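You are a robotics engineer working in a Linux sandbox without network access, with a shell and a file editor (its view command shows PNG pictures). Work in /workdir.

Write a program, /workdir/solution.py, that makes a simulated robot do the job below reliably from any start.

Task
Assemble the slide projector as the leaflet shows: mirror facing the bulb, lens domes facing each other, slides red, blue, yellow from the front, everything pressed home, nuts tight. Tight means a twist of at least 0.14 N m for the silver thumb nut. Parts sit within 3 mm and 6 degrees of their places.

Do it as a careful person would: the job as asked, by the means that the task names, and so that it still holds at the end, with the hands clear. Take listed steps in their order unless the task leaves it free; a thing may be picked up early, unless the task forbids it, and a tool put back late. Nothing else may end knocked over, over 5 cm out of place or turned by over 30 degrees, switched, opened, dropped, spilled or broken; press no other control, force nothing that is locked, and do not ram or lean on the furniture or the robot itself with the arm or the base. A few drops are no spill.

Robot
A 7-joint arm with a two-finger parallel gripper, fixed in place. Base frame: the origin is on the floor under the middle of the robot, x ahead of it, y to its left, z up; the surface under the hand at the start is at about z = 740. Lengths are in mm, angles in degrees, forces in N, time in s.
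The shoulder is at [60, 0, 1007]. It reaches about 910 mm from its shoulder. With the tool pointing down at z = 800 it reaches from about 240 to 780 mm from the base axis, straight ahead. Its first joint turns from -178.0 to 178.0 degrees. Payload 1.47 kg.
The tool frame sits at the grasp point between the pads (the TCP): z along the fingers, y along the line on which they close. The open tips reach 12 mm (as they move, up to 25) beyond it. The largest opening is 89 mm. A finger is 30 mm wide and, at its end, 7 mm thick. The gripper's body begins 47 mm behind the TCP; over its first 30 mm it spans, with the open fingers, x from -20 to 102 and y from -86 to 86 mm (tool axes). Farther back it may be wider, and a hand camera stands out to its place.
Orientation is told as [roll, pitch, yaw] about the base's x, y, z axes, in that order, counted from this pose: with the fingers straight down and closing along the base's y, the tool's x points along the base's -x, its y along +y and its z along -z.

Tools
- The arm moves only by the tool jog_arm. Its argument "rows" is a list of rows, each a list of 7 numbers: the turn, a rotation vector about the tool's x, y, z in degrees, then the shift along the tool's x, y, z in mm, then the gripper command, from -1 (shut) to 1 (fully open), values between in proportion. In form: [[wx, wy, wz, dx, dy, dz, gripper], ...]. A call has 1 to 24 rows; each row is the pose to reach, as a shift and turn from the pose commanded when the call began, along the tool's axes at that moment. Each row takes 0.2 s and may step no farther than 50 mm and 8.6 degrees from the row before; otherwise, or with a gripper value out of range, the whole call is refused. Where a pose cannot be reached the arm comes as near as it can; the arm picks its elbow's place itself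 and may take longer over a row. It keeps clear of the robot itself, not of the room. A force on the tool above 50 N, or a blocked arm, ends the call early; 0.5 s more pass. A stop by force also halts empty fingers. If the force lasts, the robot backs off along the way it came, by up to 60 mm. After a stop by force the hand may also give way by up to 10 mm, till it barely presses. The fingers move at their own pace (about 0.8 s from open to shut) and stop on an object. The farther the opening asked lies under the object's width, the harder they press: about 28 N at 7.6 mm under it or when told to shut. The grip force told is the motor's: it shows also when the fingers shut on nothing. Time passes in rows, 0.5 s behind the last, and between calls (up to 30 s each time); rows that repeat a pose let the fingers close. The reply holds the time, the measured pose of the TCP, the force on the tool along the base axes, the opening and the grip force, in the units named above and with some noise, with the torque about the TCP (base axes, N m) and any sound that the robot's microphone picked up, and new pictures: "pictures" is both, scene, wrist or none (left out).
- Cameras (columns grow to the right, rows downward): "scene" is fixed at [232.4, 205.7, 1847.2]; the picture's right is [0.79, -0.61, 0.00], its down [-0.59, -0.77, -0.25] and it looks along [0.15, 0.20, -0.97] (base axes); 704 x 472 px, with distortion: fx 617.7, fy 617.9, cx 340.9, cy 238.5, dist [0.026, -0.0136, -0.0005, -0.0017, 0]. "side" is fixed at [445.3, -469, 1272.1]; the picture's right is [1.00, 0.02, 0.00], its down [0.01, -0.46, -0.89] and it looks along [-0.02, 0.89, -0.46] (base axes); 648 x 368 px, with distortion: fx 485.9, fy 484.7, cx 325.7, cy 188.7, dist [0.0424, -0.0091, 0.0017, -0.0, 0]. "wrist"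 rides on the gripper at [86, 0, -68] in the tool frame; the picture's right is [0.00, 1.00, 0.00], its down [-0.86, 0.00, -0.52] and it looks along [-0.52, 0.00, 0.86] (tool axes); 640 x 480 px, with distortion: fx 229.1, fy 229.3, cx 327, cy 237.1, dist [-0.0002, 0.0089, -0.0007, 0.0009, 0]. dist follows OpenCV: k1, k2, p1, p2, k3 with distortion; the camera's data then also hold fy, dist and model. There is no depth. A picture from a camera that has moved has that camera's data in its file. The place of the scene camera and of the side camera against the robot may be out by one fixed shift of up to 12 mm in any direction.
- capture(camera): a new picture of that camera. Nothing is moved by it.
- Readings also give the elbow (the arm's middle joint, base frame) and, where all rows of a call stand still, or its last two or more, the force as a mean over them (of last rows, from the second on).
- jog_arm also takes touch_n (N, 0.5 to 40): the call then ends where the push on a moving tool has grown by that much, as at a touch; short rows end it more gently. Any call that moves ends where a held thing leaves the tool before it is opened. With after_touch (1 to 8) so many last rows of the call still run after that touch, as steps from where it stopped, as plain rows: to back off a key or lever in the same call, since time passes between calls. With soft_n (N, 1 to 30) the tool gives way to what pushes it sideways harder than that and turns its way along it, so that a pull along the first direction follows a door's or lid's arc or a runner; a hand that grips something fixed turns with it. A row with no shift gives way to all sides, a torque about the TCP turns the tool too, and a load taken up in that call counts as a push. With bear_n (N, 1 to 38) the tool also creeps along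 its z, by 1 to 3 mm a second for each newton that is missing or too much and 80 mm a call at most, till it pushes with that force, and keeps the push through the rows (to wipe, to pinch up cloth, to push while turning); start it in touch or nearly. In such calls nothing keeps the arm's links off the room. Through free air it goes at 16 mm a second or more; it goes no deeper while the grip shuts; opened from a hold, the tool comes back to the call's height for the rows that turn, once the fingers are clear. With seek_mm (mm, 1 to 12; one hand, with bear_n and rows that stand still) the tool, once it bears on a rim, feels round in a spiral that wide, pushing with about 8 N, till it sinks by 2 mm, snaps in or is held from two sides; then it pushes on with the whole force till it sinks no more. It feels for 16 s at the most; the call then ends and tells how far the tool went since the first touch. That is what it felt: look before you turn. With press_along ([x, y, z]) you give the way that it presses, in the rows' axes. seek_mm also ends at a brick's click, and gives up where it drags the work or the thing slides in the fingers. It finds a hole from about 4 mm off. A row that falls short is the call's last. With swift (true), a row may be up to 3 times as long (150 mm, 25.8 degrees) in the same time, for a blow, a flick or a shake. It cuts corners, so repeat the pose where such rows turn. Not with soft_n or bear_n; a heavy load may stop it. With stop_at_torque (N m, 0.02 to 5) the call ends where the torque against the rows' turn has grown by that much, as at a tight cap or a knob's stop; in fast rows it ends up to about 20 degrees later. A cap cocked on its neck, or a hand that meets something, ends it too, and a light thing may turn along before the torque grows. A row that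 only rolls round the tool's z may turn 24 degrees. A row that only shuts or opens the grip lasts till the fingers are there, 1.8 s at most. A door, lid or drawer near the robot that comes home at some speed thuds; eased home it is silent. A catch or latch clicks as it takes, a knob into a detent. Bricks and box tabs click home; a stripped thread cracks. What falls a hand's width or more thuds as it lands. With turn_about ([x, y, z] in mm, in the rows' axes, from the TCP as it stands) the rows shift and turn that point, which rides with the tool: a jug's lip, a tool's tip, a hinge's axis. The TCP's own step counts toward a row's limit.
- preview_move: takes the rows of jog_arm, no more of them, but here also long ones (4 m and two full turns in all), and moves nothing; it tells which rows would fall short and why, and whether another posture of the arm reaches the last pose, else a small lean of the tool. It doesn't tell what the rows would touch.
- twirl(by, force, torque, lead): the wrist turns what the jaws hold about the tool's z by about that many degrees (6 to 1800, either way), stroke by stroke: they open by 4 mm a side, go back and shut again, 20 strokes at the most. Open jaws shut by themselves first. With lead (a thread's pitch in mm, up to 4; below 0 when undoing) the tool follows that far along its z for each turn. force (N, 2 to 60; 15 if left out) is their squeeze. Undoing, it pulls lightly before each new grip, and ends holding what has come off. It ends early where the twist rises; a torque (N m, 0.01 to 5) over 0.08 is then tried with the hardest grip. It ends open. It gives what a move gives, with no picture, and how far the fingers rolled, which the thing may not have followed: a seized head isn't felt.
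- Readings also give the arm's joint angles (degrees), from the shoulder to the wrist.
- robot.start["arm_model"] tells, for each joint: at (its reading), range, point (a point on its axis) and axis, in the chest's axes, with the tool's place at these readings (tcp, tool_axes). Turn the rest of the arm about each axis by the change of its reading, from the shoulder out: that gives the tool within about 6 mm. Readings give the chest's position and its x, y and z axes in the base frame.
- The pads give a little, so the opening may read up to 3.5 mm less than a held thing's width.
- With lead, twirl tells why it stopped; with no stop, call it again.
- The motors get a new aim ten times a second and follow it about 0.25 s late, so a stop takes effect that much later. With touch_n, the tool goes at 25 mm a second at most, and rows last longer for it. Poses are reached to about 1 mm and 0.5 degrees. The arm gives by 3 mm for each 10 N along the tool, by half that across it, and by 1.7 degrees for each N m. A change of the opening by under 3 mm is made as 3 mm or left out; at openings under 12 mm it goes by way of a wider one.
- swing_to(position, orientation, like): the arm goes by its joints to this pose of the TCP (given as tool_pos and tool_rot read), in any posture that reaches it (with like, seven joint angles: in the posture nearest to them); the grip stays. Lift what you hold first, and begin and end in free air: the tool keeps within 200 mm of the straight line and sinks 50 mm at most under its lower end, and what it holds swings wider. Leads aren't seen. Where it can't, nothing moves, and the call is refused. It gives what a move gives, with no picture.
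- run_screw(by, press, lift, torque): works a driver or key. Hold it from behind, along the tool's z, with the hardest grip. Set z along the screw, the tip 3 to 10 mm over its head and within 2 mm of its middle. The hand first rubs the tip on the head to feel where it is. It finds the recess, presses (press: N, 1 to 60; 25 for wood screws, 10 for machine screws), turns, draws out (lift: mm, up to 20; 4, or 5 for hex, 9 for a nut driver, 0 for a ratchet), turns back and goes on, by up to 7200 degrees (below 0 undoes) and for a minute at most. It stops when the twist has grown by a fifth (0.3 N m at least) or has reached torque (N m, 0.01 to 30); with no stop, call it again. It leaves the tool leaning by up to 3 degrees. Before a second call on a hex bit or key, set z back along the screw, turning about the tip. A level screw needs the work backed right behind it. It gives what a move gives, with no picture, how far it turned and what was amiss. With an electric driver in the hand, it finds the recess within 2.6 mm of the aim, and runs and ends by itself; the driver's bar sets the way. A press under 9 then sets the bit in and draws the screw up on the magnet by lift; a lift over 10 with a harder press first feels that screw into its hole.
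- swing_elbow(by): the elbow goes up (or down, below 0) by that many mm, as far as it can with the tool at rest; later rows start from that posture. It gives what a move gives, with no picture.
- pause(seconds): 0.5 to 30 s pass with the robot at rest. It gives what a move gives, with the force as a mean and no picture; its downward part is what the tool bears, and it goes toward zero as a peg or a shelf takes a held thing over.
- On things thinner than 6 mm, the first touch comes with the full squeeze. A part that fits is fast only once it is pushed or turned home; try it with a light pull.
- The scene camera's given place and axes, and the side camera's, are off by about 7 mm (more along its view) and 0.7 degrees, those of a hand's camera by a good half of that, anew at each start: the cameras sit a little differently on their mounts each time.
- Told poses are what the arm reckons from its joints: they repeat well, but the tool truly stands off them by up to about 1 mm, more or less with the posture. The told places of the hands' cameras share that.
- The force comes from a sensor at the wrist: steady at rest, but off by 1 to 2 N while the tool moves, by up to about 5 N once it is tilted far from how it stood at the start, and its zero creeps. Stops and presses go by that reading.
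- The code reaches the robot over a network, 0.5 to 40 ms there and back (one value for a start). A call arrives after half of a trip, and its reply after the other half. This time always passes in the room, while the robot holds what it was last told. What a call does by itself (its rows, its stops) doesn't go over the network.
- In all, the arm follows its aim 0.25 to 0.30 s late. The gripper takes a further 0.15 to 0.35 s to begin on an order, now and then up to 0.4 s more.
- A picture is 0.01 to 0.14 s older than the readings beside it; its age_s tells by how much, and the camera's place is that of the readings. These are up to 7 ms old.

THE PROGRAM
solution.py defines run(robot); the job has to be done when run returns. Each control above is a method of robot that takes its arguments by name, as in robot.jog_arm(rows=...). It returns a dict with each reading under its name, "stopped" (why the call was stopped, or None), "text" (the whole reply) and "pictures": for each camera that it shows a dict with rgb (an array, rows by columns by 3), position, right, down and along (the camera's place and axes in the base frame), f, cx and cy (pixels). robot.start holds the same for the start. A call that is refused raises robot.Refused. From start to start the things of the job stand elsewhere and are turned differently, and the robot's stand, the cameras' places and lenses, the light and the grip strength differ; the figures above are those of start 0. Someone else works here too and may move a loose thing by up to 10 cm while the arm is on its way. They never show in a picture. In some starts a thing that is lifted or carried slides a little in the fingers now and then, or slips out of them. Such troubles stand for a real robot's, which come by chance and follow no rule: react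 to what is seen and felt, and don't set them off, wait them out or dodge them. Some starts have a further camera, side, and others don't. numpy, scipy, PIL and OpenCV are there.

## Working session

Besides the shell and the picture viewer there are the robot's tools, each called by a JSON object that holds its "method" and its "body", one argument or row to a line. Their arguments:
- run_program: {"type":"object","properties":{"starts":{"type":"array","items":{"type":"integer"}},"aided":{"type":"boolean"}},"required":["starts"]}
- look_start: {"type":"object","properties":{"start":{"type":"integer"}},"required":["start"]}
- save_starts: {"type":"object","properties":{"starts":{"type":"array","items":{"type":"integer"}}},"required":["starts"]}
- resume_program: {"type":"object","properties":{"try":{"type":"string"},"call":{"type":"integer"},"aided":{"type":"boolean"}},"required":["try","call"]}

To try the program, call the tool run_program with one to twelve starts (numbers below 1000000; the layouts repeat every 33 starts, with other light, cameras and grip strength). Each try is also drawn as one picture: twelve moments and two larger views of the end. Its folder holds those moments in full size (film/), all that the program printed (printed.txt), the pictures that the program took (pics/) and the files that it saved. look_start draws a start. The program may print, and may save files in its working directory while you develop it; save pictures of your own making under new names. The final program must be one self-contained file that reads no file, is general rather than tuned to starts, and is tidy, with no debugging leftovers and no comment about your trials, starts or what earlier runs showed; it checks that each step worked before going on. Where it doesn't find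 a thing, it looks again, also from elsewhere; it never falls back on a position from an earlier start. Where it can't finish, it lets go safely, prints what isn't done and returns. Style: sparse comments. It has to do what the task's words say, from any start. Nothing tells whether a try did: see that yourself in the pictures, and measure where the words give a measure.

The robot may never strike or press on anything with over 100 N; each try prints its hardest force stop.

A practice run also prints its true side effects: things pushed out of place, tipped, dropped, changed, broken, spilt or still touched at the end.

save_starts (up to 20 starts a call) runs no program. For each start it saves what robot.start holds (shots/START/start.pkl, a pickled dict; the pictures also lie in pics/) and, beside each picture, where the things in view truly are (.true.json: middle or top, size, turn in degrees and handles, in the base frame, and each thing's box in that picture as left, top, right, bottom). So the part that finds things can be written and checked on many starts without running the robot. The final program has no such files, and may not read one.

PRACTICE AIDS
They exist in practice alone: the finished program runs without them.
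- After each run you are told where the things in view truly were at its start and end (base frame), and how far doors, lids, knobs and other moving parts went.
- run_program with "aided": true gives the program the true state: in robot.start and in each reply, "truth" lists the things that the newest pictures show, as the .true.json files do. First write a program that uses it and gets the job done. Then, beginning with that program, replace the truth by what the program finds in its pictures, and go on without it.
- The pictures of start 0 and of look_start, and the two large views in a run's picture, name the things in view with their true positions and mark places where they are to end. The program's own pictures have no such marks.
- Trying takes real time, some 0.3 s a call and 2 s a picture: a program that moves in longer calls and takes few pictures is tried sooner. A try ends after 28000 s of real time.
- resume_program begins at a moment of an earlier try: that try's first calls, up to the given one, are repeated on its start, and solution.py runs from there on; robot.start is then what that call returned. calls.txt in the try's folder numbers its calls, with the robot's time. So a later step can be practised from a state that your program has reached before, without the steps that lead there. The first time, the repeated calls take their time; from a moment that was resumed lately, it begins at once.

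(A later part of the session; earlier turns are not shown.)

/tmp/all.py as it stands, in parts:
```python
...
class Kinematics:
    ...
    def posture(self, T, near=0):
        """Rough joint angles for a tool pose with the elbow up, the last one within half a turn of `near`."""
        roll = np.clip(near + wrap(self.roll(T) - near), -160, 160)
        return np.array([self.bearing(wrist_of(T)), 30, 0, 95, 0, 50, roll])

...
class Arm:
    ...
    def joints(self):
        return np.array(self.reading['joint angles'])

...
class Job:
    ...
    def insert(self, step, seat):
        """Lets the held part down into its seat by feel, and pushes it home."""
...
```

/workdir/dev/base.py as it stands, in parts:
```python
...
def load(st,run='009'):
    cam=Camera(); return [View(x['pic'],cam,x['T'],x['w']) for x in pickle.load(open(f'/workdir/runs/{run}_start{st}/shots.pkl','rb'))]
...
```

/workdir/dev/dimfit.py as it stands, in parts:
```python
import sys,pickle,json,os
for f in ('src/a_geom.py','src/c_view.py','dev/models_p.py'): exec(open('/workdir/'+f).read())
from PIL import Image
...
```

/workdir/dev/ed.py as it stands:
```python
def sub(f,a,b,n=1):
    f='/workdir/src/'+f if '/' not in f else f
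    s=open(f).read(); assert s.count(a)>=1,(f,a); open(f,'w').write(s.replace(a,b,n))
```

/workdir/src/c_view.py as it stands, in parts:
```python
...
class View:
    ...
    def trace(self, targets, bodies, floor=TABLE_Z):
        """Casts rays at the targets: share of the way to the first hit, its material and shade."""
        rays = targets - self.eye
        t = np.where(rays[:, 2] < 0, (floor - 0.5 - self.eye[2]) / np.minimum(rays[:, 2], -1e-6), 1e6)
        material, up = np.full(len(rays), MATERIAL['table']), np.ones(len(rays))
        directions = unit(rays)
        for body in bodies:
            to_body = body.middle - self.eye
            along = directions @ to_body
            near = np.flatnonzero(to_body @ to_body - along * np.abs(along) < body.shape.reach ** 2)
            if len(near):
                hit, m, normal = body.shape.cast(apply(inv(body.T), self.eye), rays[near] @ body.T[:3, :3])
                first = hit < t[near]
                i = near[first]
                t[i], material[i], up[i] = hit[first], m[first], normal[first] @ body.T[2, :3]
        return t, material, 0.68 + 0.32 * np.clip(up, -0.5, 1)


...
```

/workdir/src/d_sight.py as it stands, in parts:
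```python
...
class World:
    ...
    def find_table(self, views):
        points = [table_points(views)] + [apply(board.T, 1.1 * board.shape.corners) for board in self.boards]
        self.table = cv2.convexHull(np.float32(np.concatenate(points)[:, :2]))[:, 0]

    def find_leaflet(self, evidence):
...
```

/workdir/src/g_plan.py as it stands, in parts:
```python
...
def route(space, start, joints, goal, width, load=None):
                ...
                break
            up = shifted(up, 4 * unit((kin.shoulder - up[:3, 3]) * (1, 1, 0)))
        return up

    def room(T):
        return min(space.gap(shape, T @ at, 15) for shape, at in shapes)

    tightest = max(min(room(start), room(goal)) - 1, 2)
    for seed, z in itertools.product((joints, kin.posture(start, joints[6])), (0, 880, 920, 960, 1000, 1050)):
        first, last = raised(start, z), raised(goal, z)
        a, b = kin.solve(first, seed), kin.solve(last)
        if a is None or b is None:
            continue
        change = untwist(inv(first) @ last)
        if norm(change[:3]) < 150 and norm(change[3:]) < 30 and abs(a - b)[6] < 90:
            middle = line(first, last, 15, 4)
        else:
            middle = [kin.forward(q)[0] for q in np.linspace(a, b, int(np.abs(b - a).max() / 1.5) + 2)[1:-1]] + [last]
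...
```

```bash
cd /workdir; tail -22 runs/037_start175/log.txt | cut -c1-220; cat runs/037_start175/printed.txt; tail -5 runs/037_start175/calls.txt; ls -la --time-style=full-iso runs/037_start175 runs/037_start175/pics | tail -50; ls -ld --time-style=full-iso runs/037*/log.txt; dmesg 2>/dev/null | tail -5; free -m
```

```text
[3] travel 35 [ 0.12 -0.2   1.06 -0.36  0.1   0.09] [-37. -21.  53. 137.  38.  24. -27.]
[5] travel 9 [-0.81 -0.63 -1.3   0.08  0.2  -0.4 ] [-12. -26.  59. 136.  48.  28. -35.]
[7] travel 9 [ 0.04  0.16 -0.22  0.02 -0.1   0.25] [ 19. -26.  59. 136.  47.  28. -34.]
[9] travel 15 [-0.71  0.37 -0.3  -0.1   0.   -0.1 ] [-78. -57. 123.  54.  45.  87.  65.]
[9] sag 33 [-78. -57. 123.  54.  45.  87.  65.]
[13] travel 39 [ 2.62  0.15 -0.4  -0.3   0.1   0.16] [ -3.  46.  71.  89. -44.  78. 109.]
[13] sag 55 [ -3.  46.  71.  89. -44.  78. 109.]
[16] travel 10 [ 0.51 -0.47  0.3   0.3  -0.2   0.01] [ 10.  46.  14.  57. -10.  78.  87.]
[19] travel 25 [ 0.17 -0.65 -0.5   0.1  -0.1  -0.19] [ -6.  51.  38.  55. -29.  82. -71.]
[21] travel 10 [-0.09  0.47 -0.1   0.1  -0.1  -0.14] [ -0.  35.  55.  90. -30.  70. -65.]
[23] travel 11 [ 0.16  1.02  0.    0.   -0.1   0.1 ] [ 49.  55.  50.  54. -39.  85. -67.]
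[24] fixtures {'leaflet': 0.44, 'optics board': 0.55, 'slides board': 0.54, 'bed': 0.55, 'house': 0.67, 'mirror': 0.63, 'lens 1': 0.6, 'lens 2': 0.57, 'filter': 0.58, 'red slide': 0.59, 'blue slide': 0.63, 'yellow slide'
[24] found house [1.42 0.58] [208.48 765.22 796.77] 0.3
[24] found barrel [0.95 0.5 ] [852.   257.16 769.32] 97.0
[24] found carrier [1.02 0.55] [674.13 276.84 769.48] 0.2
[24] found cowl [2.14 0.75] [311.69 672.96 758.81] 0.0
20 57.9 s jog_arm
21 60.7 s jog_arm
22 61.5 s jog_arm
23 64.4 s jog_arm
24 65.2 s jog_arm
runs/037_start175:
total 1436
drwxr-xr-x   4 agent agent    4096 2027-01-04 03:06:54.037025159 +0000 .
drwxr-xr-x 136 agent agent    4096 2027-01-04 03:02:14.561011798 +0000 ..
-rw-r--r--   1 agent agent     428 1970-01-01 00:00:00.000000000 +0000 calls.txt
drwxr-xr-x   2 agent agent    4096 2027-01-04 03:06:53.757025146 +0000 film
-rw-r--r--   1 agent agent 1328735 1970-01-01 00:00:00.000000000 +0000 film.png
-rw-r--r--   1 agent agent    1370 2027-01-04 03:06:41.757024572 +0000 log.txt
drwxr-xr-x   2 agent agent    4096 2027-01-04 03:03:08.534790518 +0000 pics
-rw-r--r--   1 agent agent       0 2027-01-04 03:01:44.737010372 +0000 printed.txt
-rw-r--r--   1 agent agent  111094 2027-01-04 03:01:44.385010356 +0000 solution.py

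runs/037_start175/pics:
total 4540
drwxr-xr-x 2 agent agent   4096 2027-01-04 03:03:08.534790518 +0000 .
drwxr-xr-x 4 agent agent   4096 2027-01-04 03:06:54.037025159 +0000 ..
-rw-r--r-- 1 agent agent    275 1970-01-01 00:00:00.000000000 +0000 000_scene.json
-rw-r--r-- 1 agent agent 447838 1970-01-01 00:00:00.000000000 +0000 000_scene.png
-rw-r--r-- 1 agent agent    271 1970-01-01 00:00:00.000000000 +0000 000_side.json
-rw-r--r-- 1 agent agent 359178 1970-01-01 00:00:00.000000000 +0000 000_side.png
-rw-r--r-- 1 agent agent    271 1970-01-01 00:00:00.000000000 +0000 000_wrist.json
-rw-r--r-- 1 agent agent 400955 1970-01-01 00:00:00.000000000 +0000 000_wrist.png
-rw-r--r-- 1 agent agent    278 1970-01-01 00:00:00.000000000 +0000 005_wrist.json
-rw-r--r-- 1 agent agent 388793 1970-01-01 00:00:00.000000000 +0000 005_wrist.png
-rw-r--r-- 1 agent agent    277 1970-01-01 00:00:00.000000000 +0000 008_wrist.json
-rw-r--r-- 1 agent agent 366515 1970-01-01 00:00:00.000000000 +0000 008_wrist.png
-rw-r--r-- 1 agent agent    276 1970-01-01 00:00:00.000000000 +0000 010_wrist.json
-rw-r--r-- 1 agent agent 389147 1970-01-01 00:00:00.000000000 +0000 010_wrist.png
-rw-r--r-- 1 agent agent    275 1970-01-01 00:00:00.000000000 +0000 014_wrist.json
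-rw-r--r-- 1 agent agent 367760 1970-01-01 00:00:00.000000000 +0000 014_wrist.png
-rw-r--r-- 1 agent agent    275 1970-01-01 00:00:00.000000000 +0000 020_wrist.json
-rw-r--r-- 1 agent agent 374081 1970-01-01 00:00:00.000000000 +0000 020_wrist.png
-rw-r--r-- 1 agent agent    276 1970-01-01 00:00:00.000000000 +0000 022_wrist.json
-rw-r--r-- 1 agent agent 373733 1970-01-01 00:00:00.000000000 +0000 022_wrist.png
-rw-r--r-- 1 agent agent    275 1970-01-01 00:00:00.000000000 +0000 026_wrist.json
-rw-r--r-- 1 agent agent 363002 1970-01-01 00:00:00.000000000 +0000 026_wrist.png
-rw-r--r-- 1 agent agent    273 1970-01-01 00:00:00.000000000 +0000 029_wrist.json
-rw-r--r-- 1 agent agent 360636 1970-01-01 00:00:00.000000000 +0000 029_wrist.png
-rw-r--r-- 1 agent agent    275 1970-01-01 00:00:00.000000000 +0000 031_wrist.json
-rw-r--r-- 1 agent agent 372800 1970-01-01 00:00:00.000000000 +0000 031_wrist.png
-rw-r--r-- 1 agent agent 20565 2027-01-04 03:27:44.620353933 +0000 runs/037_start165/log.txt
-rw-r--r-- 1 agent agent 20620 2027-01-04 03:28:45.869834182 +0000 runs/037_start166/log.txt
-rw-r--r-- 1 agent agent 20492 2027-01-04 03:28:05.118418828 +0000 runs/037_start167/log.txt
-rw-r--r-- 1 agent agent 22503 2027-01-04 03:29:35.166499880 +0000 runs/037_start168/log.txt
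-rw-r--r-- 1 agent agent 21467 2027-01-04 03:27:57.046059479 +0000 runs/037_start169/log.txt
-rw-r--r-- 1 agent agent 20240 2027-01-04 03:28:31.990365490 +0000 runs/037_start170/log.txt
-rw-r--r-- 1 agent agent 20653 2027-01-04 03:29:33.558549114 +0000 runs/037_start171/log.txt
-rw-r--r-- 1 agent agent 38219 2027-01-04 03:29:57.125091279 +0000 runs/037_start172/log.txt
-rw-r--r-- 1 agent agent 20177 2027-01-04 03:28:20.667777528 +0000 runs/037_start173/log.txt
-rw-r--r-- 1 agent agent 20368 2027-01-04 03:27:34.478493141 +0000 runs/037_start174/log.txt
-rw-r--r-- 1 agent agent  1370 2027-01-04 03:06:41.757024572 +0000 runs/037_start175/log.txt
-rw-r--r-- 1 agent agent 21431 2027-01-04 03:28:08.769528788 +0000 runs/037_start193/log.txt
               total        used        free      shared  buff/cache   available
Mem:            3984         441        2835          13        1003        3543
Swap:              0           0           0
```

```bash
cd /workdir; grep -c fixtures runs/037*/log.txt | tr '\n' ' '; grep -H "TROUBLE\|find \|aside\|shove\|square\|left the tool\|thud" runs/037*/log.txt | cut -c10-200; grep -H "travel" runs/037*/log.txt | python3 -c "
import sys,re
import numpy as np
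from collections import defaultdict
d=defaultdict(list)
for l in sys.stdin:
    q=np.array(re.findall(r'\[([^\[\]]*)\]\s*$',l)[0].split(),float); d[l[14:17]].append(q)
for k,v in d.items(): v=np.array(v); print(k,len(v),np.abs(v[:,2]).max(),np.abs(v[:,2]).argmax(),v[0])"
```

```text
runs/037_start165/log.txt:1 runs/037_start166/log.txt:1 runs/037_start167/log.txt:1 runs/037_start168/log.txt:1 runs/037_start169/log.txt:1 runs/037_start170/log.txt:1 runs/037_start171/log.txt:1 runs/037_start172/log.txt:1 runs/037_start173/log.txt:1 runs/037_start174/log.txt:1 runs/037_start175/log.txt:1 runs/037_start193/log.txt:1 start165/log.txt:[181] aside house [265.12 685.16 749.  ] None
start166/log.txt:[216] aside barrel [505.  415.1 764.9] None
start167/log.txt:[120] aside house [505.16 295.02 740.  ] None
start168/log.txt:[145]    >> stopped in row 1: the held thing left the tool; the commanded pose is now the measured one []
start168/log.txt:[145] TROUBLE stopped in row 1: the held thing left the tool; the commanded pose is now the measured one
start168/log.txt:[158] find lens 2 [1.9 0.6] [ 65.81 600.21 779.15] [0.17 0.01 0.99]
start168/log.txt:[164] find close lens 2 [2.19 0.61] [ 66.03 600.34 778.86] [ 0.17 -0.    0.99]
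start169/log.txt:[68] find knob [2.08 0.71] [706.98 -16.33 748.75] [-0.01  0.02  1.  ]
start169/log.txt:[74] find close knob [2.33 0.65] [706.8  -16.46 747.99] [-0.01  0.02  1.  ]
start172/log.txt:[26] find barrel [0.74 0.49] [851.53 319.43 771.16] [-0.99 -0.01 -0.12]
start172/log.txt:[32] find close barrel [0.82 0.49] [851.91 319.24 770.76] [-0.98 -0.14 -0.12]
start172/log.txt:[69] aside knob [340.  400.1 740. ] None
start172/log.txt:[224] find cowl [2.05 0.81] [382.82 672.04 759.62] [0.01 0.03 1.  ]
start172/log.txt:[230] find close cowl [2.1  0.81] [382.77 672.26 759.57] [0.01 0.01 1.  ]
start172/log.txt:[269] aside barrel [325.  445.1 764.9] None
start172/log.txt:[281] find barrel [1.14 0.46] [326.49 443.07 764.95] [-1. -0.  0.]
start172/log.txt:[287] find close barrel [1.36 0.45] [326.42 443.12 765.09] [-1. -0.  0.]
start193/log.txt:[160]    >> stopped in row 4: the held thing left the tool; the commanded pose is now the measured one []
start193/log.txt:[160] TROUBLE stopped in row 4: the held thing left the tool; the commanded pose is now the measured one
start193/log.txt:[172] find filter [1.54 0.44] [161.01 468.52 778.84] [0.01 0.01 1.  ]
start193/log.txt:[178] find close filter [1.84 0.46] [160.63 468.35 778.44] [ 0. -0.  1.]
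165 51 40.0 25 [ 11. -14. -14. 139.  -9.  19.   6.]
166 51 37.0 49 [ 18. -13.  -2. 139.  -1.  19.   1.]
167 52 55.0 21 [  2. -13.   0. 139.  -0.  19.   0.]
168 60 37.0 8 [ 17. -13.  -1. 139.  -1.  19.   0.]
169 55 49.0 26 [ 24. -14. -18. 139. -12.  19.   9.]
170 49 37.0 27 [ 33. -14. -20. 139. -12.  19.   9.]
171 52 44.0 41 [ 29. -14. -20. 139. -12.  20.   9.]
172 66 59.0 44 [ 14. -13.   4. 139.   2.  19.  -2.]
173 49 51.0 17 [ 21. -13.  -8. 139.  -5.  20.   4.]
174 49 37.0 16 [ 25. -13.  -4. 139.  -2.  19.   1.]
175 9 123.0 3 [-37. -21.  53. 137.  38.  24. -27.]
193 56 38.0 8 [ 26. -13.   1. 139.   0.  19.   0.]
```

```bash
cd /workdir; cat > /tmp/e.py <<'E'
import sys; sys.path.insert(0,'dev')
from ed import sub
sub('src/d_sight.py','''        self.table = cv2.convexHull(np.float32(np.concatenate(points)[:, :2]))[:, 0]
''','''        self.table = cv2.approxPolyDP(cv2.convexHull(np.float32(np.concatenate(points)[:, :2])), 2, True)[:, 0]
''')
E
python3 /tmp/e.py; echo "print(len(w.table), inset(w.table, w['bed'].middle))" >> /tmp/s8.py; time OMP_NUM_THREADS=1 python3 /tmp/s8.py | tr '\n' ';'; python3 - <<'E'
import pickle,numpy as np
for s in range(33):
    d=pickle.load(open(f'/workdir/shots/{s}/start.pkl','rb')); print(s,np.round(d['tool_pos']).astype(int),np.round(d['joint angles']).astype(int),end=' | ')
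E
for r in runs/*start10 runs/*start43 runs/*start76 runs/*start142; do echo $r; head -4 $r/log.txt | cut -c1-120; done; cat runs/037_start175/pics/000_wrist.json; cat runs/037_start175/pics/005_wrist.json;  cat runs/037_start175/pics/008_wrist.json
```

```text
imports (83, 84);views (104, 96);   find_table  (125, 125);   candidates hem (185, 164);   align_leaflet  (185, 177);   find_leaflet  (185, 177);   candidates board (201, 178);   candidates board (233, 204);   find_table  (236, 212);   find_boards  (236, 194);   candidates bed (236, 208);   find_bed  (236, 208);   candidates house (265, 215);   find_table  (265, 215);   align_leaflet  (265, 215);   find_racked  (492, 293);   candidates bed (492, 306);   find_bed  (492, 306);fixtures (492, 194);   candidates house (523, 306);('found', 'house') (523, 194);   candidates barrel (523, 299);('found', 'barrel') (523, 194);   candidates carrier (524, 286);   candidates carrier (524, 286);('found', 'carrier') (524, 194);   candidates cowl (524, 287);('found', 'cowl') (524, 194);   candidates bulb (524, 314);   candidates bulb (524, 314);('found', 'bulb') (524, 194);   candidates knob (524, 290);('found', 'knob') (524, 194);   candidates nut 1 (524, 302);   candidates nut 1 (524, 302);   candidates nut 1 (524, 302);('found', 'nut 1') (524, 194);   candidates nut 2 (524, 303);   candidates nut 2 (524, 303);   candidates nut 2 (524, 303);('found', 'nut 2') (524, 194);camera (524, 194);12 212.7397761012702;0 [342 289 992] [  46  -14    0  127    0   67 -134] | 1 [ 458   60 1003] [  91  -44  -64  123  -39   83 -138] | 2 [ 115  410 1026] [ 82 -12   0 120   0  72 -98] | 3 [ 468  255 1004] [  23    1    9  110    0   70 -148] | 4 [ 428   -1 1055] [  77  -47  -53  121  -36   92 -146] | 5 [ 441  140 1006] [  95  -34  -61  123  -30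   77 -134] | 6 [ 421  329 1073] [  40    2    2   98    0   81 -138] | 7 [ 196  304 1037] [  66  -28    0  132    0   76 -114] | 8 [ 460   48 1042] [  90  -43  -60  117  -36   88 -141] | 9 [  -5  421 1051] [ 99 -10   0 114   0  76 -81] | 10 [ 261  371 1074] [  61  -11    1  111    0   80 -118] | 11 [  54  363 1060] [ 90 -22   1 124   0  79 -89] | 12 [446 246 987] [  32   -3    0  117    0   66 -148] | 13 [ 416  204 1050] [  65  -16  -31  117   -8   77 -143] | 14 [ 158  395 1069] [  75  -14    1  115    0   79 -104] | 15 [ 388   50 1079] [  77  -48  -44  123  -31   94 -138] | 16 [ 366  139 1086] [  68  -34  -31  123  -17   87 -138] | 17 [ 435  309 1008] [  35    2    4  108    0   70 -140] | 18 [ 482  -21 1045] [  84  -41  -64  113  -36   88 -152] | 19 [236 412 996] [  66   -5    1  118    0   67 -113] | 20 [ 459   57 1039] [  91  -43  -61  118  -36   87 -140] | 21 [  -2  433 1088] [ 97  -8   2 106   0  82 -82] | 22 [ 489   24 1000] [  88  -36  -69  119  -34   78 -149] | 23 [ 134  336 1085] [  78  -26    0  122    0   84 -102] | 24 [  37  420 1055] [ 91 -11   2 115   0  77 -87] | 25 [ 354  119 1097] [  67  -38  -30  123  -18   91 -138] | 26 [ 127  397 1032] [  79  -15    1  122    0   73 -100] | 27 [ 459  222 1077] [  29   -4    0  104    0   81 -151] | 28 [ 459  -62 1050] [-95 -47  60 116  39  92 136] | 29 [111 359 998] [ 82 -22   0 133   0  68 -98] | 30 [ 338  132 1008] [  57  -37  -25  140  -15   76 -140] | 31 [ 385   57 1089] [  82  -50  -44  121  -32   98 -135] | 32 [211 389 997] [  68  -11    0  124    0   67 -111] | runs/020_start10
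[3] travel 29 [-0.47  0.32  0.53  0.19 -0.   -0.13] [ 18. -13.  -7. 139.  -4.  19.   2.]
[5] travel 9 [ 1.19 -0.61 -0.26 -0.02  0.    0.03] [ 37. -13.   7. 139.   4.  19.  -3.]
[7] travel 10 [-1.41 -0.47 -0.5   0.13 -0.   -0.05] [ 59. -14.  16. 139.  10.  19.  -8.]
[9] travel 14 [ 0.06 -0.58 -0.4  -0.1  -0.    0.08] [71. 47. 10. 55. -8. 79. 86.]
runs/021_start43
[3] travel 24 [-0.21  0.39 -0.39  0.12  0.   -0.17] [ 48. -16. -36. 139. -23.  21.  17.]
[5] travel 9 [ 0.65  0.03  0.95 -0.34  0.   -0.09] [ 68. -14. -24. 139. -16.  20.  12.]
[7] travel 11 [ 1.31  0.07 -0.67  0.08  0.1   0.32] [ 88. -14. -12. 139.  -7.  19.   6.]
[9] travel 16 [-0.54  0.16  0.6   0.1   0.1  -0.09] [ 86.  45. -17.  59.  12.  77.  77.]
runs/029_start76
[3] travel 28 [-0.3   0.21  0.03 -0.19  0.   -0.15] [ 51. -16. -36. 138. -24.  21.  18.]
[5] travel 9 [ 0.47  0.27 -0.64 -0.04  0.    0.34] [ 71. -14. -24. 139. -15.  20.  12.]
[7] travel 11 [-1.12 -0.57 -0.05 -0.12 -0.1  -0.4 ] [ 91. -14. -12. 139.  -8.  19.   6.]
[9] travel 16 [-0.61 -0.22  0.7   0.2   0.1  -0.  ] [ 87.  45. -19.  59.  13.  77.  77.]
runs/034_start142
[3] travel 26 [ 0.8  -0.24 -0.9   0.06  0.2  -0.22] [ 15. -14. -12. 139.  -7.  19.   5.]
[5] travel 9 [ 0.83  0.47  1.56 -0.21 -0.1   0.02] [ 37. -13.  -1. 139.  -1.  19.   1.]
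[7] travel 10 [ 0.54 -0.63 -0.11 -0.23  0.2   0.19] [ 56. -14.  12. 139.   7.  19.  -5.]
[9] travel 14 [-0.05  0.03  0.5   0.1  -0.1  -0.21] [71. 44. 10. 60. -7. 76. 86.]
{"position": [370.8, -71.2, 1141.5], "right": [-0.0008, 1.0, 0.003], "down": [0.8556, -0.0008, 0.5177], "along": [0.5177, 0.003, -0.8556], "f": 229.1, "cx": 327.0, "cy": 237.1, "fy": 229.3, "dist": [-0.0002, 0.0089, -0.0007, 0.0009, 0], "model": "radial", "age_s": 0.043}{"position": [580.9, 153.1, 1112.6], "right": [0.2751, -0.9614, 0.0037], "down": [-0.9592, -0.2747, -0.0681], "along": [0.0664, 0.0152, -0.9977], "f": 229.1, "cx": 327.0, "cy": 237.1, "fy": 229.3, "dist": [-0.0002, 0.0089, -0.0007, 0.0009, 0], "model": "radial", "age_s": 0.048}{"position": [418.8, 404.8, 1113.4], "right": [0.7502, -0.6611, 0.0015], "down": [-0.6595, -0.7485, -0.0693], "along": [0.0469, 0.051, -0.9976], "f": 229.1, "cx": 327.0, "cy": 237.1, "fy": 229.3, "dist": [-0.0002, 0.0089, -0.0007, 0.0009, 0], "model": "radial", "age_s": 0.045}
real	0m54.082s
user	0m51.311s
sys	0m3.240s
```

View /workdir/runs/037_start175/pics/000_scene.png

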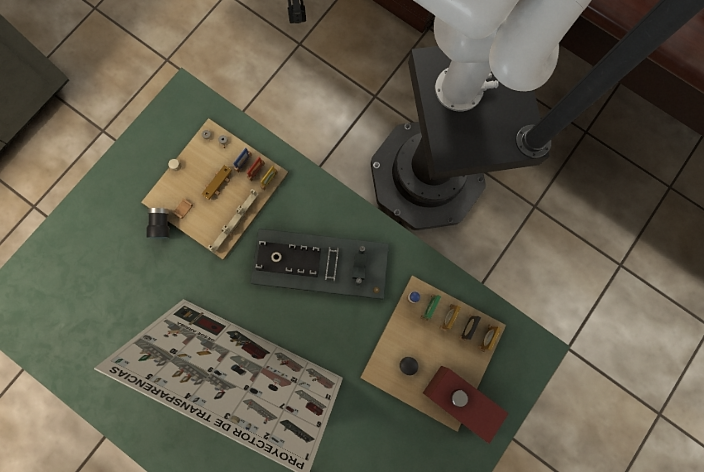

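```bash
cd /workdir; cat > /tmp/e.py <<'E'
import sys; sys.path.insert(0,'dev')
from ed import sub
sub('src/c_view.py','''            near = np.flatnonzero(to_body @ to_body - along * np.abs(along) < body.shape.reach ** 2)
            if len(near):
                hit,''','''            aimed = np.flatnonzero(to_body @ to_body - along * np.abs(along) < body.shape.reach ** 2)
            for start in range(0, len(aimed), 4000):
                near = aimed[start:start + 4000]
                hit,''')
sub('src/g_plan.py','''    for seed, z in itertools.product((joints, kin.posture(start, joints[6])), (0, 880, 920, 960, 1000, 1050)):
''','''    seeds = sorted((joints, kin.posture(start, joints[6])), key=lambda q: abs(q[2]) > 80)
    for seed, z in itertools.product(seeds, (0, 880, 920, 960, 1000, 1050)):
''')
E
python3 /tmp/e.py; time OMP_NUM_THREADS=1 python3 /tmp/s8.py | tail -4 | tr '\n' ';'; sed -n 1,40p runs/037_start172/log.txt | grep -v ">>" | cut -c1-170; grep ">>" runs/037_start172/log.txt | grep -v "None \['stops" | cut -c1-200
```

```text
   candidates nut 2 (312, 302);('found', 'nut 2') (312, 212);camera (312, 212);12 212.7397761012702;[3] travel 26 [-0.08  0.24  0.06 -0.02  0.   -0.11] [ 14. -13.   4. 139.   2.  19.  -2.]
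[5] travel 10 [ 1.02  0.57 -0.26  0.15 -0.1   0.22] [ 34. -14.  16. 139.  10.  20.  -7.]
[7] travel 9 [-1.14 -0.49  2.01 -0.32  0.1  -0.11] [ 53. -15.  29. 139.  17.  19. -12.]
[9] travel 14 [-0.37 -0.19  0.03 -0.03 -0.24  0.15] [ 62.  34.  20.  82. -14.  54.  91.]
[11] travel 11 [ 0.29 -0.11 -0.1  -0.2   0.3  -0.04] [40. 28.  9. 86. -5. 67. 86.]
[13] travel 11 [ 1.3   0.84  1.2   0.27 -0.24  0.18] [21. 35. -1. 79.  0. 54. 82.]
[16] travel 25 [ 0.01 -0.32 -0.47  0.01  0.06  0.37] [ -4.  38.  26.  78. -18.  56. -72.]
[18] travel 9 [-0.11 -0.75  0.3   0.    0.1  -0.24] [ 14.  32.  36.  86. -19.  69. -72.]
[20] travel 11 [ 0.47 -0.28  0.27  0.13 -0.11 -0.31] [ 42.  40.  42.  81. -30.  58. -66.]
[21] fixtures {'leaflet': 0.45, 'optics board': 0.59, 'slides board': 0.6, 'bed': 0.54, 'house': 0.69, 'mirror': 0.65, 'lens 1': 0.66, 'lens 2': 0.54, 'filter': 0.62, 're
[21] found house [2.14 0.69] [374.92 780.93 795.46] 5.5
[21] found barrel [0.57 0.24] [884.49 348.95 765.3 ] 90.0
[21] found carrier [1.24 0.56] [714.74 311.44 770.66] 0.0
[21] found cowl [2.1  0.82] [332.21 635.4  758.77] 0.7
[21] found bulb [1.24 0.55] [271.27 544.6  779.2 ] 1.5
[21] found knob [1.29 0.68] [865.9  131.92 749.04] 0.0
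[21] found nut 1 [0.68 0.65] [714.49 113.58 755.08] 1.7
[21] found nut 2 [0.12 0.62] [752.33  76.25 755.27] 0.0
[21] camera [ 6.18  0.2   9.54 -0.01 -0.14  0.25]
[21] == bulb
[23] travel 28 [ 1.35  0.63 -0.03  0.3   0.13 -0.  ] [26. 43. -2. 81. -0. 20. 63.]
[25] travel 19 [-0.12  0.26  0.37  0.17  0.33 -0.13] [  2.  46.  25.  79. -31.  24. -44.]
[26] remeasure slides board [0.   0.23 0.03] 0.63
[26] find barrel [0.74 0.49] [851.53 319.43 771.16] [-0.99 -0.01 -0.12]
[28] travel 20 [-0.72  0.62  0.12 -0.2   0.27 -0.15] [25. 57. -2. 53. -0. 46. 73.]
[31] travel 22 [-0.99  0.43 -0.47  0.26  0.17  0.37] [  9.  59.  22.  52. -23.  48. -63.]
[32] find close barrel [0.82 0.49] [851.91 319.24 770.76] [-0.98 -0.14 -0.12]
[32] spot barrel [ 0.17 -0.27 -0.   -0.    0.01 -0.07] [0.81 0.49]
[32] take bulb 2.5 23.4 43.4 [2, 0]
[33] travel 20 [-2.31 -0.36  2.15 -0.06 -0.19 -0.16] [ 44.  32.  30.  98. -21.  56.  -5.]
[34] spot bulb [-0.02 -0.25  0.   -0.15  0.04 -0.25] [1.27 0.52]
[38] down [ 0.17 -0.23 -0.05 -0.09 -0.14  0.09] [ 0.1 -0.3 -0.1]
[39] grip 23.4 24.5 27.0 [0.  0.  0.3] [ 0.17 -0.33 -0.05  0.01 -0.14  0.09]
[41] travel 12 [ 0.66 -0.58  2.98  0.1   0.08 -0.21] [ 19.  28.  17. 102. -10.  51.   8.]
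[42] in hand [-0.27 -0.03 -0.19  0.15  0.06  0.  ] 0.36
[42] aim [0.12 0.08 0.03] 0.58 779
[46] depth [-0.32 -0.18 -0.56] [-0.3 -0.2  0.6]
[46] depth [-0.32 -0.18 -0.56] [-0.3 -0.2  0.6]
[46] depth [-0.32 -0.18 -0.56] [-0.3 -0.2  0.6]
[46] depth [-0.32 -0.18 -0.56] [-0.3 -0.2  0.6]
[57]    >> None ['heard: snap']
[93]    >> stopped in row 6: it sank and bears again, or is held from two sides; the commanded pose is now the measured one ['the tool went since the first touch: [-1.3, -0.3, -9.0]']
[108]    >> stopped in row 6: the arm was blocked (hand on something outside); the commanded pose is now the measured one ['heard: snap', 'stops so far: 1']
[131]    >> stopped in row 16: the force on the tool changed by as much as was asked; the commanded pose now lies on the row's line, as far along as the tool got ['stops so far: 1']
[153]    >> stopped in row 15: the force on the tool changed by as much as was asked; the commanded pose now lies on the row's line, as far along as the tool got ['stops so far: 1']
[174]    >> stopped in row 15: the force on the tool changed by as much as was asked; the commanded pose now lies on the row's line, as far along as the tool got ['stops so far: 1']
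[193]    >> stopped in row 16: the force on the tool changed by as much as was asked; the commanded pose now lies on the row's line, as far along as the tool got ['stops so far: 1']
[212]    >> stopped in row 24: the force on the tool changed by as much as was asked; the commanded pose now lies on the row's line, as far along as the tool got ['stops so far: 1']
[244]    >> stopped in row 11: the force on the tool changed by as much as was asked; the commanded pose now lies on the row's line, as far along as the tool got ['stops so far: 1']
[253]    >> stopped in row 5: the force on the tool changed by as much as was asked; the commanded pose now lies on the row's line, as far along as the tool got ['stops so far: 1']
[256]    >> None ['heard: snap', 'stops so far: 1']
[275]    >> stopped in row 8: the force on the tool changed by as much as was asked; the commanded pose now lies on the row's line, as far along as the tool got ['stops so far: 1']
[302]    >> stopped in row 14: the force on the tool changed by as much as was asked; the commanded pose now lies on the row's line, as far along as the tool got ['stops so far: 1']
[321]    >> stopped in row 14: the force on the tool changed by as much as was asked; the commanded pose now lies on the row's line, as far along as the tool got ['stops so far: 1']
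[340]    >> stopped in row 6: the force on the tool changed by as much as was asked; the commanded pose now lies on the row's line, as far along as the tool got ['stops so far: 1']
[347]    >> the twist at the wrist rose to the torque asked for ['stops so far: 1', 'fingers rolled: 221.0', 'strokes: 5', 'stopped: the twist at the wrist rose to the torque asked for']
[363]    >> stopped in row 6: the force on the tool changed by as much as was asked; the commanded pose now lies on the row's line, as far along as the tool got ['stops so far: 1']
[370]    >> the twist at the wrist rose to the torque asked for ['stops so far: 1', 'fingers rolled: 481.0', 'strokes: 8', 'stopped: the twist at the wrist rose to the torque asked for']
[386]    >> stopped in row 12: the force on the tool changed by as much as was asked; the commanded pose now lies on the row's line, as far along as the tool got ['stops so far: 1']
[405]    >> stopped in row 15: the force on the tool changed by as much as was asked; the commanded pose now lies on the row's line, as far along as the tool got ['stops so far: 1']
[424]    >> stopped in row 15: the force on the tool changed by as much as was asked; the commanded pose now lies on the row's line, as far along as the tool got ['stops so far: 1']
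[443]    >> stopped in row 14: the force on the tool changed by as much as was asked; the commanded pose now lies on the row's line, as far along as the tool got ['stops so far: 1']
real	0m45.347s
user	0m43.544s
sys	0m2.227s
```

```bash
cd /workdir; cat dev/final.py; python3 dev/final.py; wc -l solution.py; grep -n "log(\|keep(\|mark(\|DEV\|open(\|pickle\|trial" solution.py | grep -v "np.log"; cp solution.py /tmp/final_c.py
```

```text
import glob,re,ast
s=''.join(open(f).read() for f in sorted(glob.glob('/workdir/src/*.py')))
out=[l for l in s.split('\n') if not re.match(r'\s*(log|keep|mark)\(',l) and not l.endswith('# DEV')]
s=re.sub(r'\n{4,}','\n\n\n','\n'.join(out)).rstrip()+'\n'
s=re.sub(r'\n+(# -{20,})',r'\n\n\n\1',s)
tree=ast.parse(s); open('/workdir/solution.py','w').write(s)
print(len(s.split('\n')),'lines; long:',[(i+1,len(l)) for i,l in enumerate(s.split('\n')) if len(l)>120])
words=re.findall(r'\w+',s)
defs=[n.name for n in ast.walk(tree) if isinstance(n,(ast.FunctionDef,ast.ClassDef))]+[t.id for n in tree.body if isinstance(n,ast.Assign) for x in n.targets for t in ast.walk(x) if isinstance(t,ast.Name)]
print('unused',[d for d in defs if words.count(d)<2])
loads={n.attr for n in ast.walk(tree) if isinstance(n,ast.Attribute) and isinstance(n.ctx,ast.Load)}
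print('unread attrs',{n.attr for n in ast.walk(tree) if isinstance(n,ast.Attribute) and isinstance(n.ctx,ast.Store)}-loads)
for f in ast.walk(tree):
    if isinstance(f,ast.FunctionDef):
        st={n.id for n in ast.walk(f) if isinstance(n,ast.Name) and isinstance(n.ctx,ast.Store)}|{a.arg for a in f.args.args}
        ld={n.id for n in ast.walk(f) if isinstance(n,ast.Name) and isinstance(n.ctx,ast.Load)}
        if st-ld-{'_','self'}: print('unused local',f.name,st-ld-{'_','self'})
2214 lines; long: []
unused []
unread attrs set()
2213 solution.py
```

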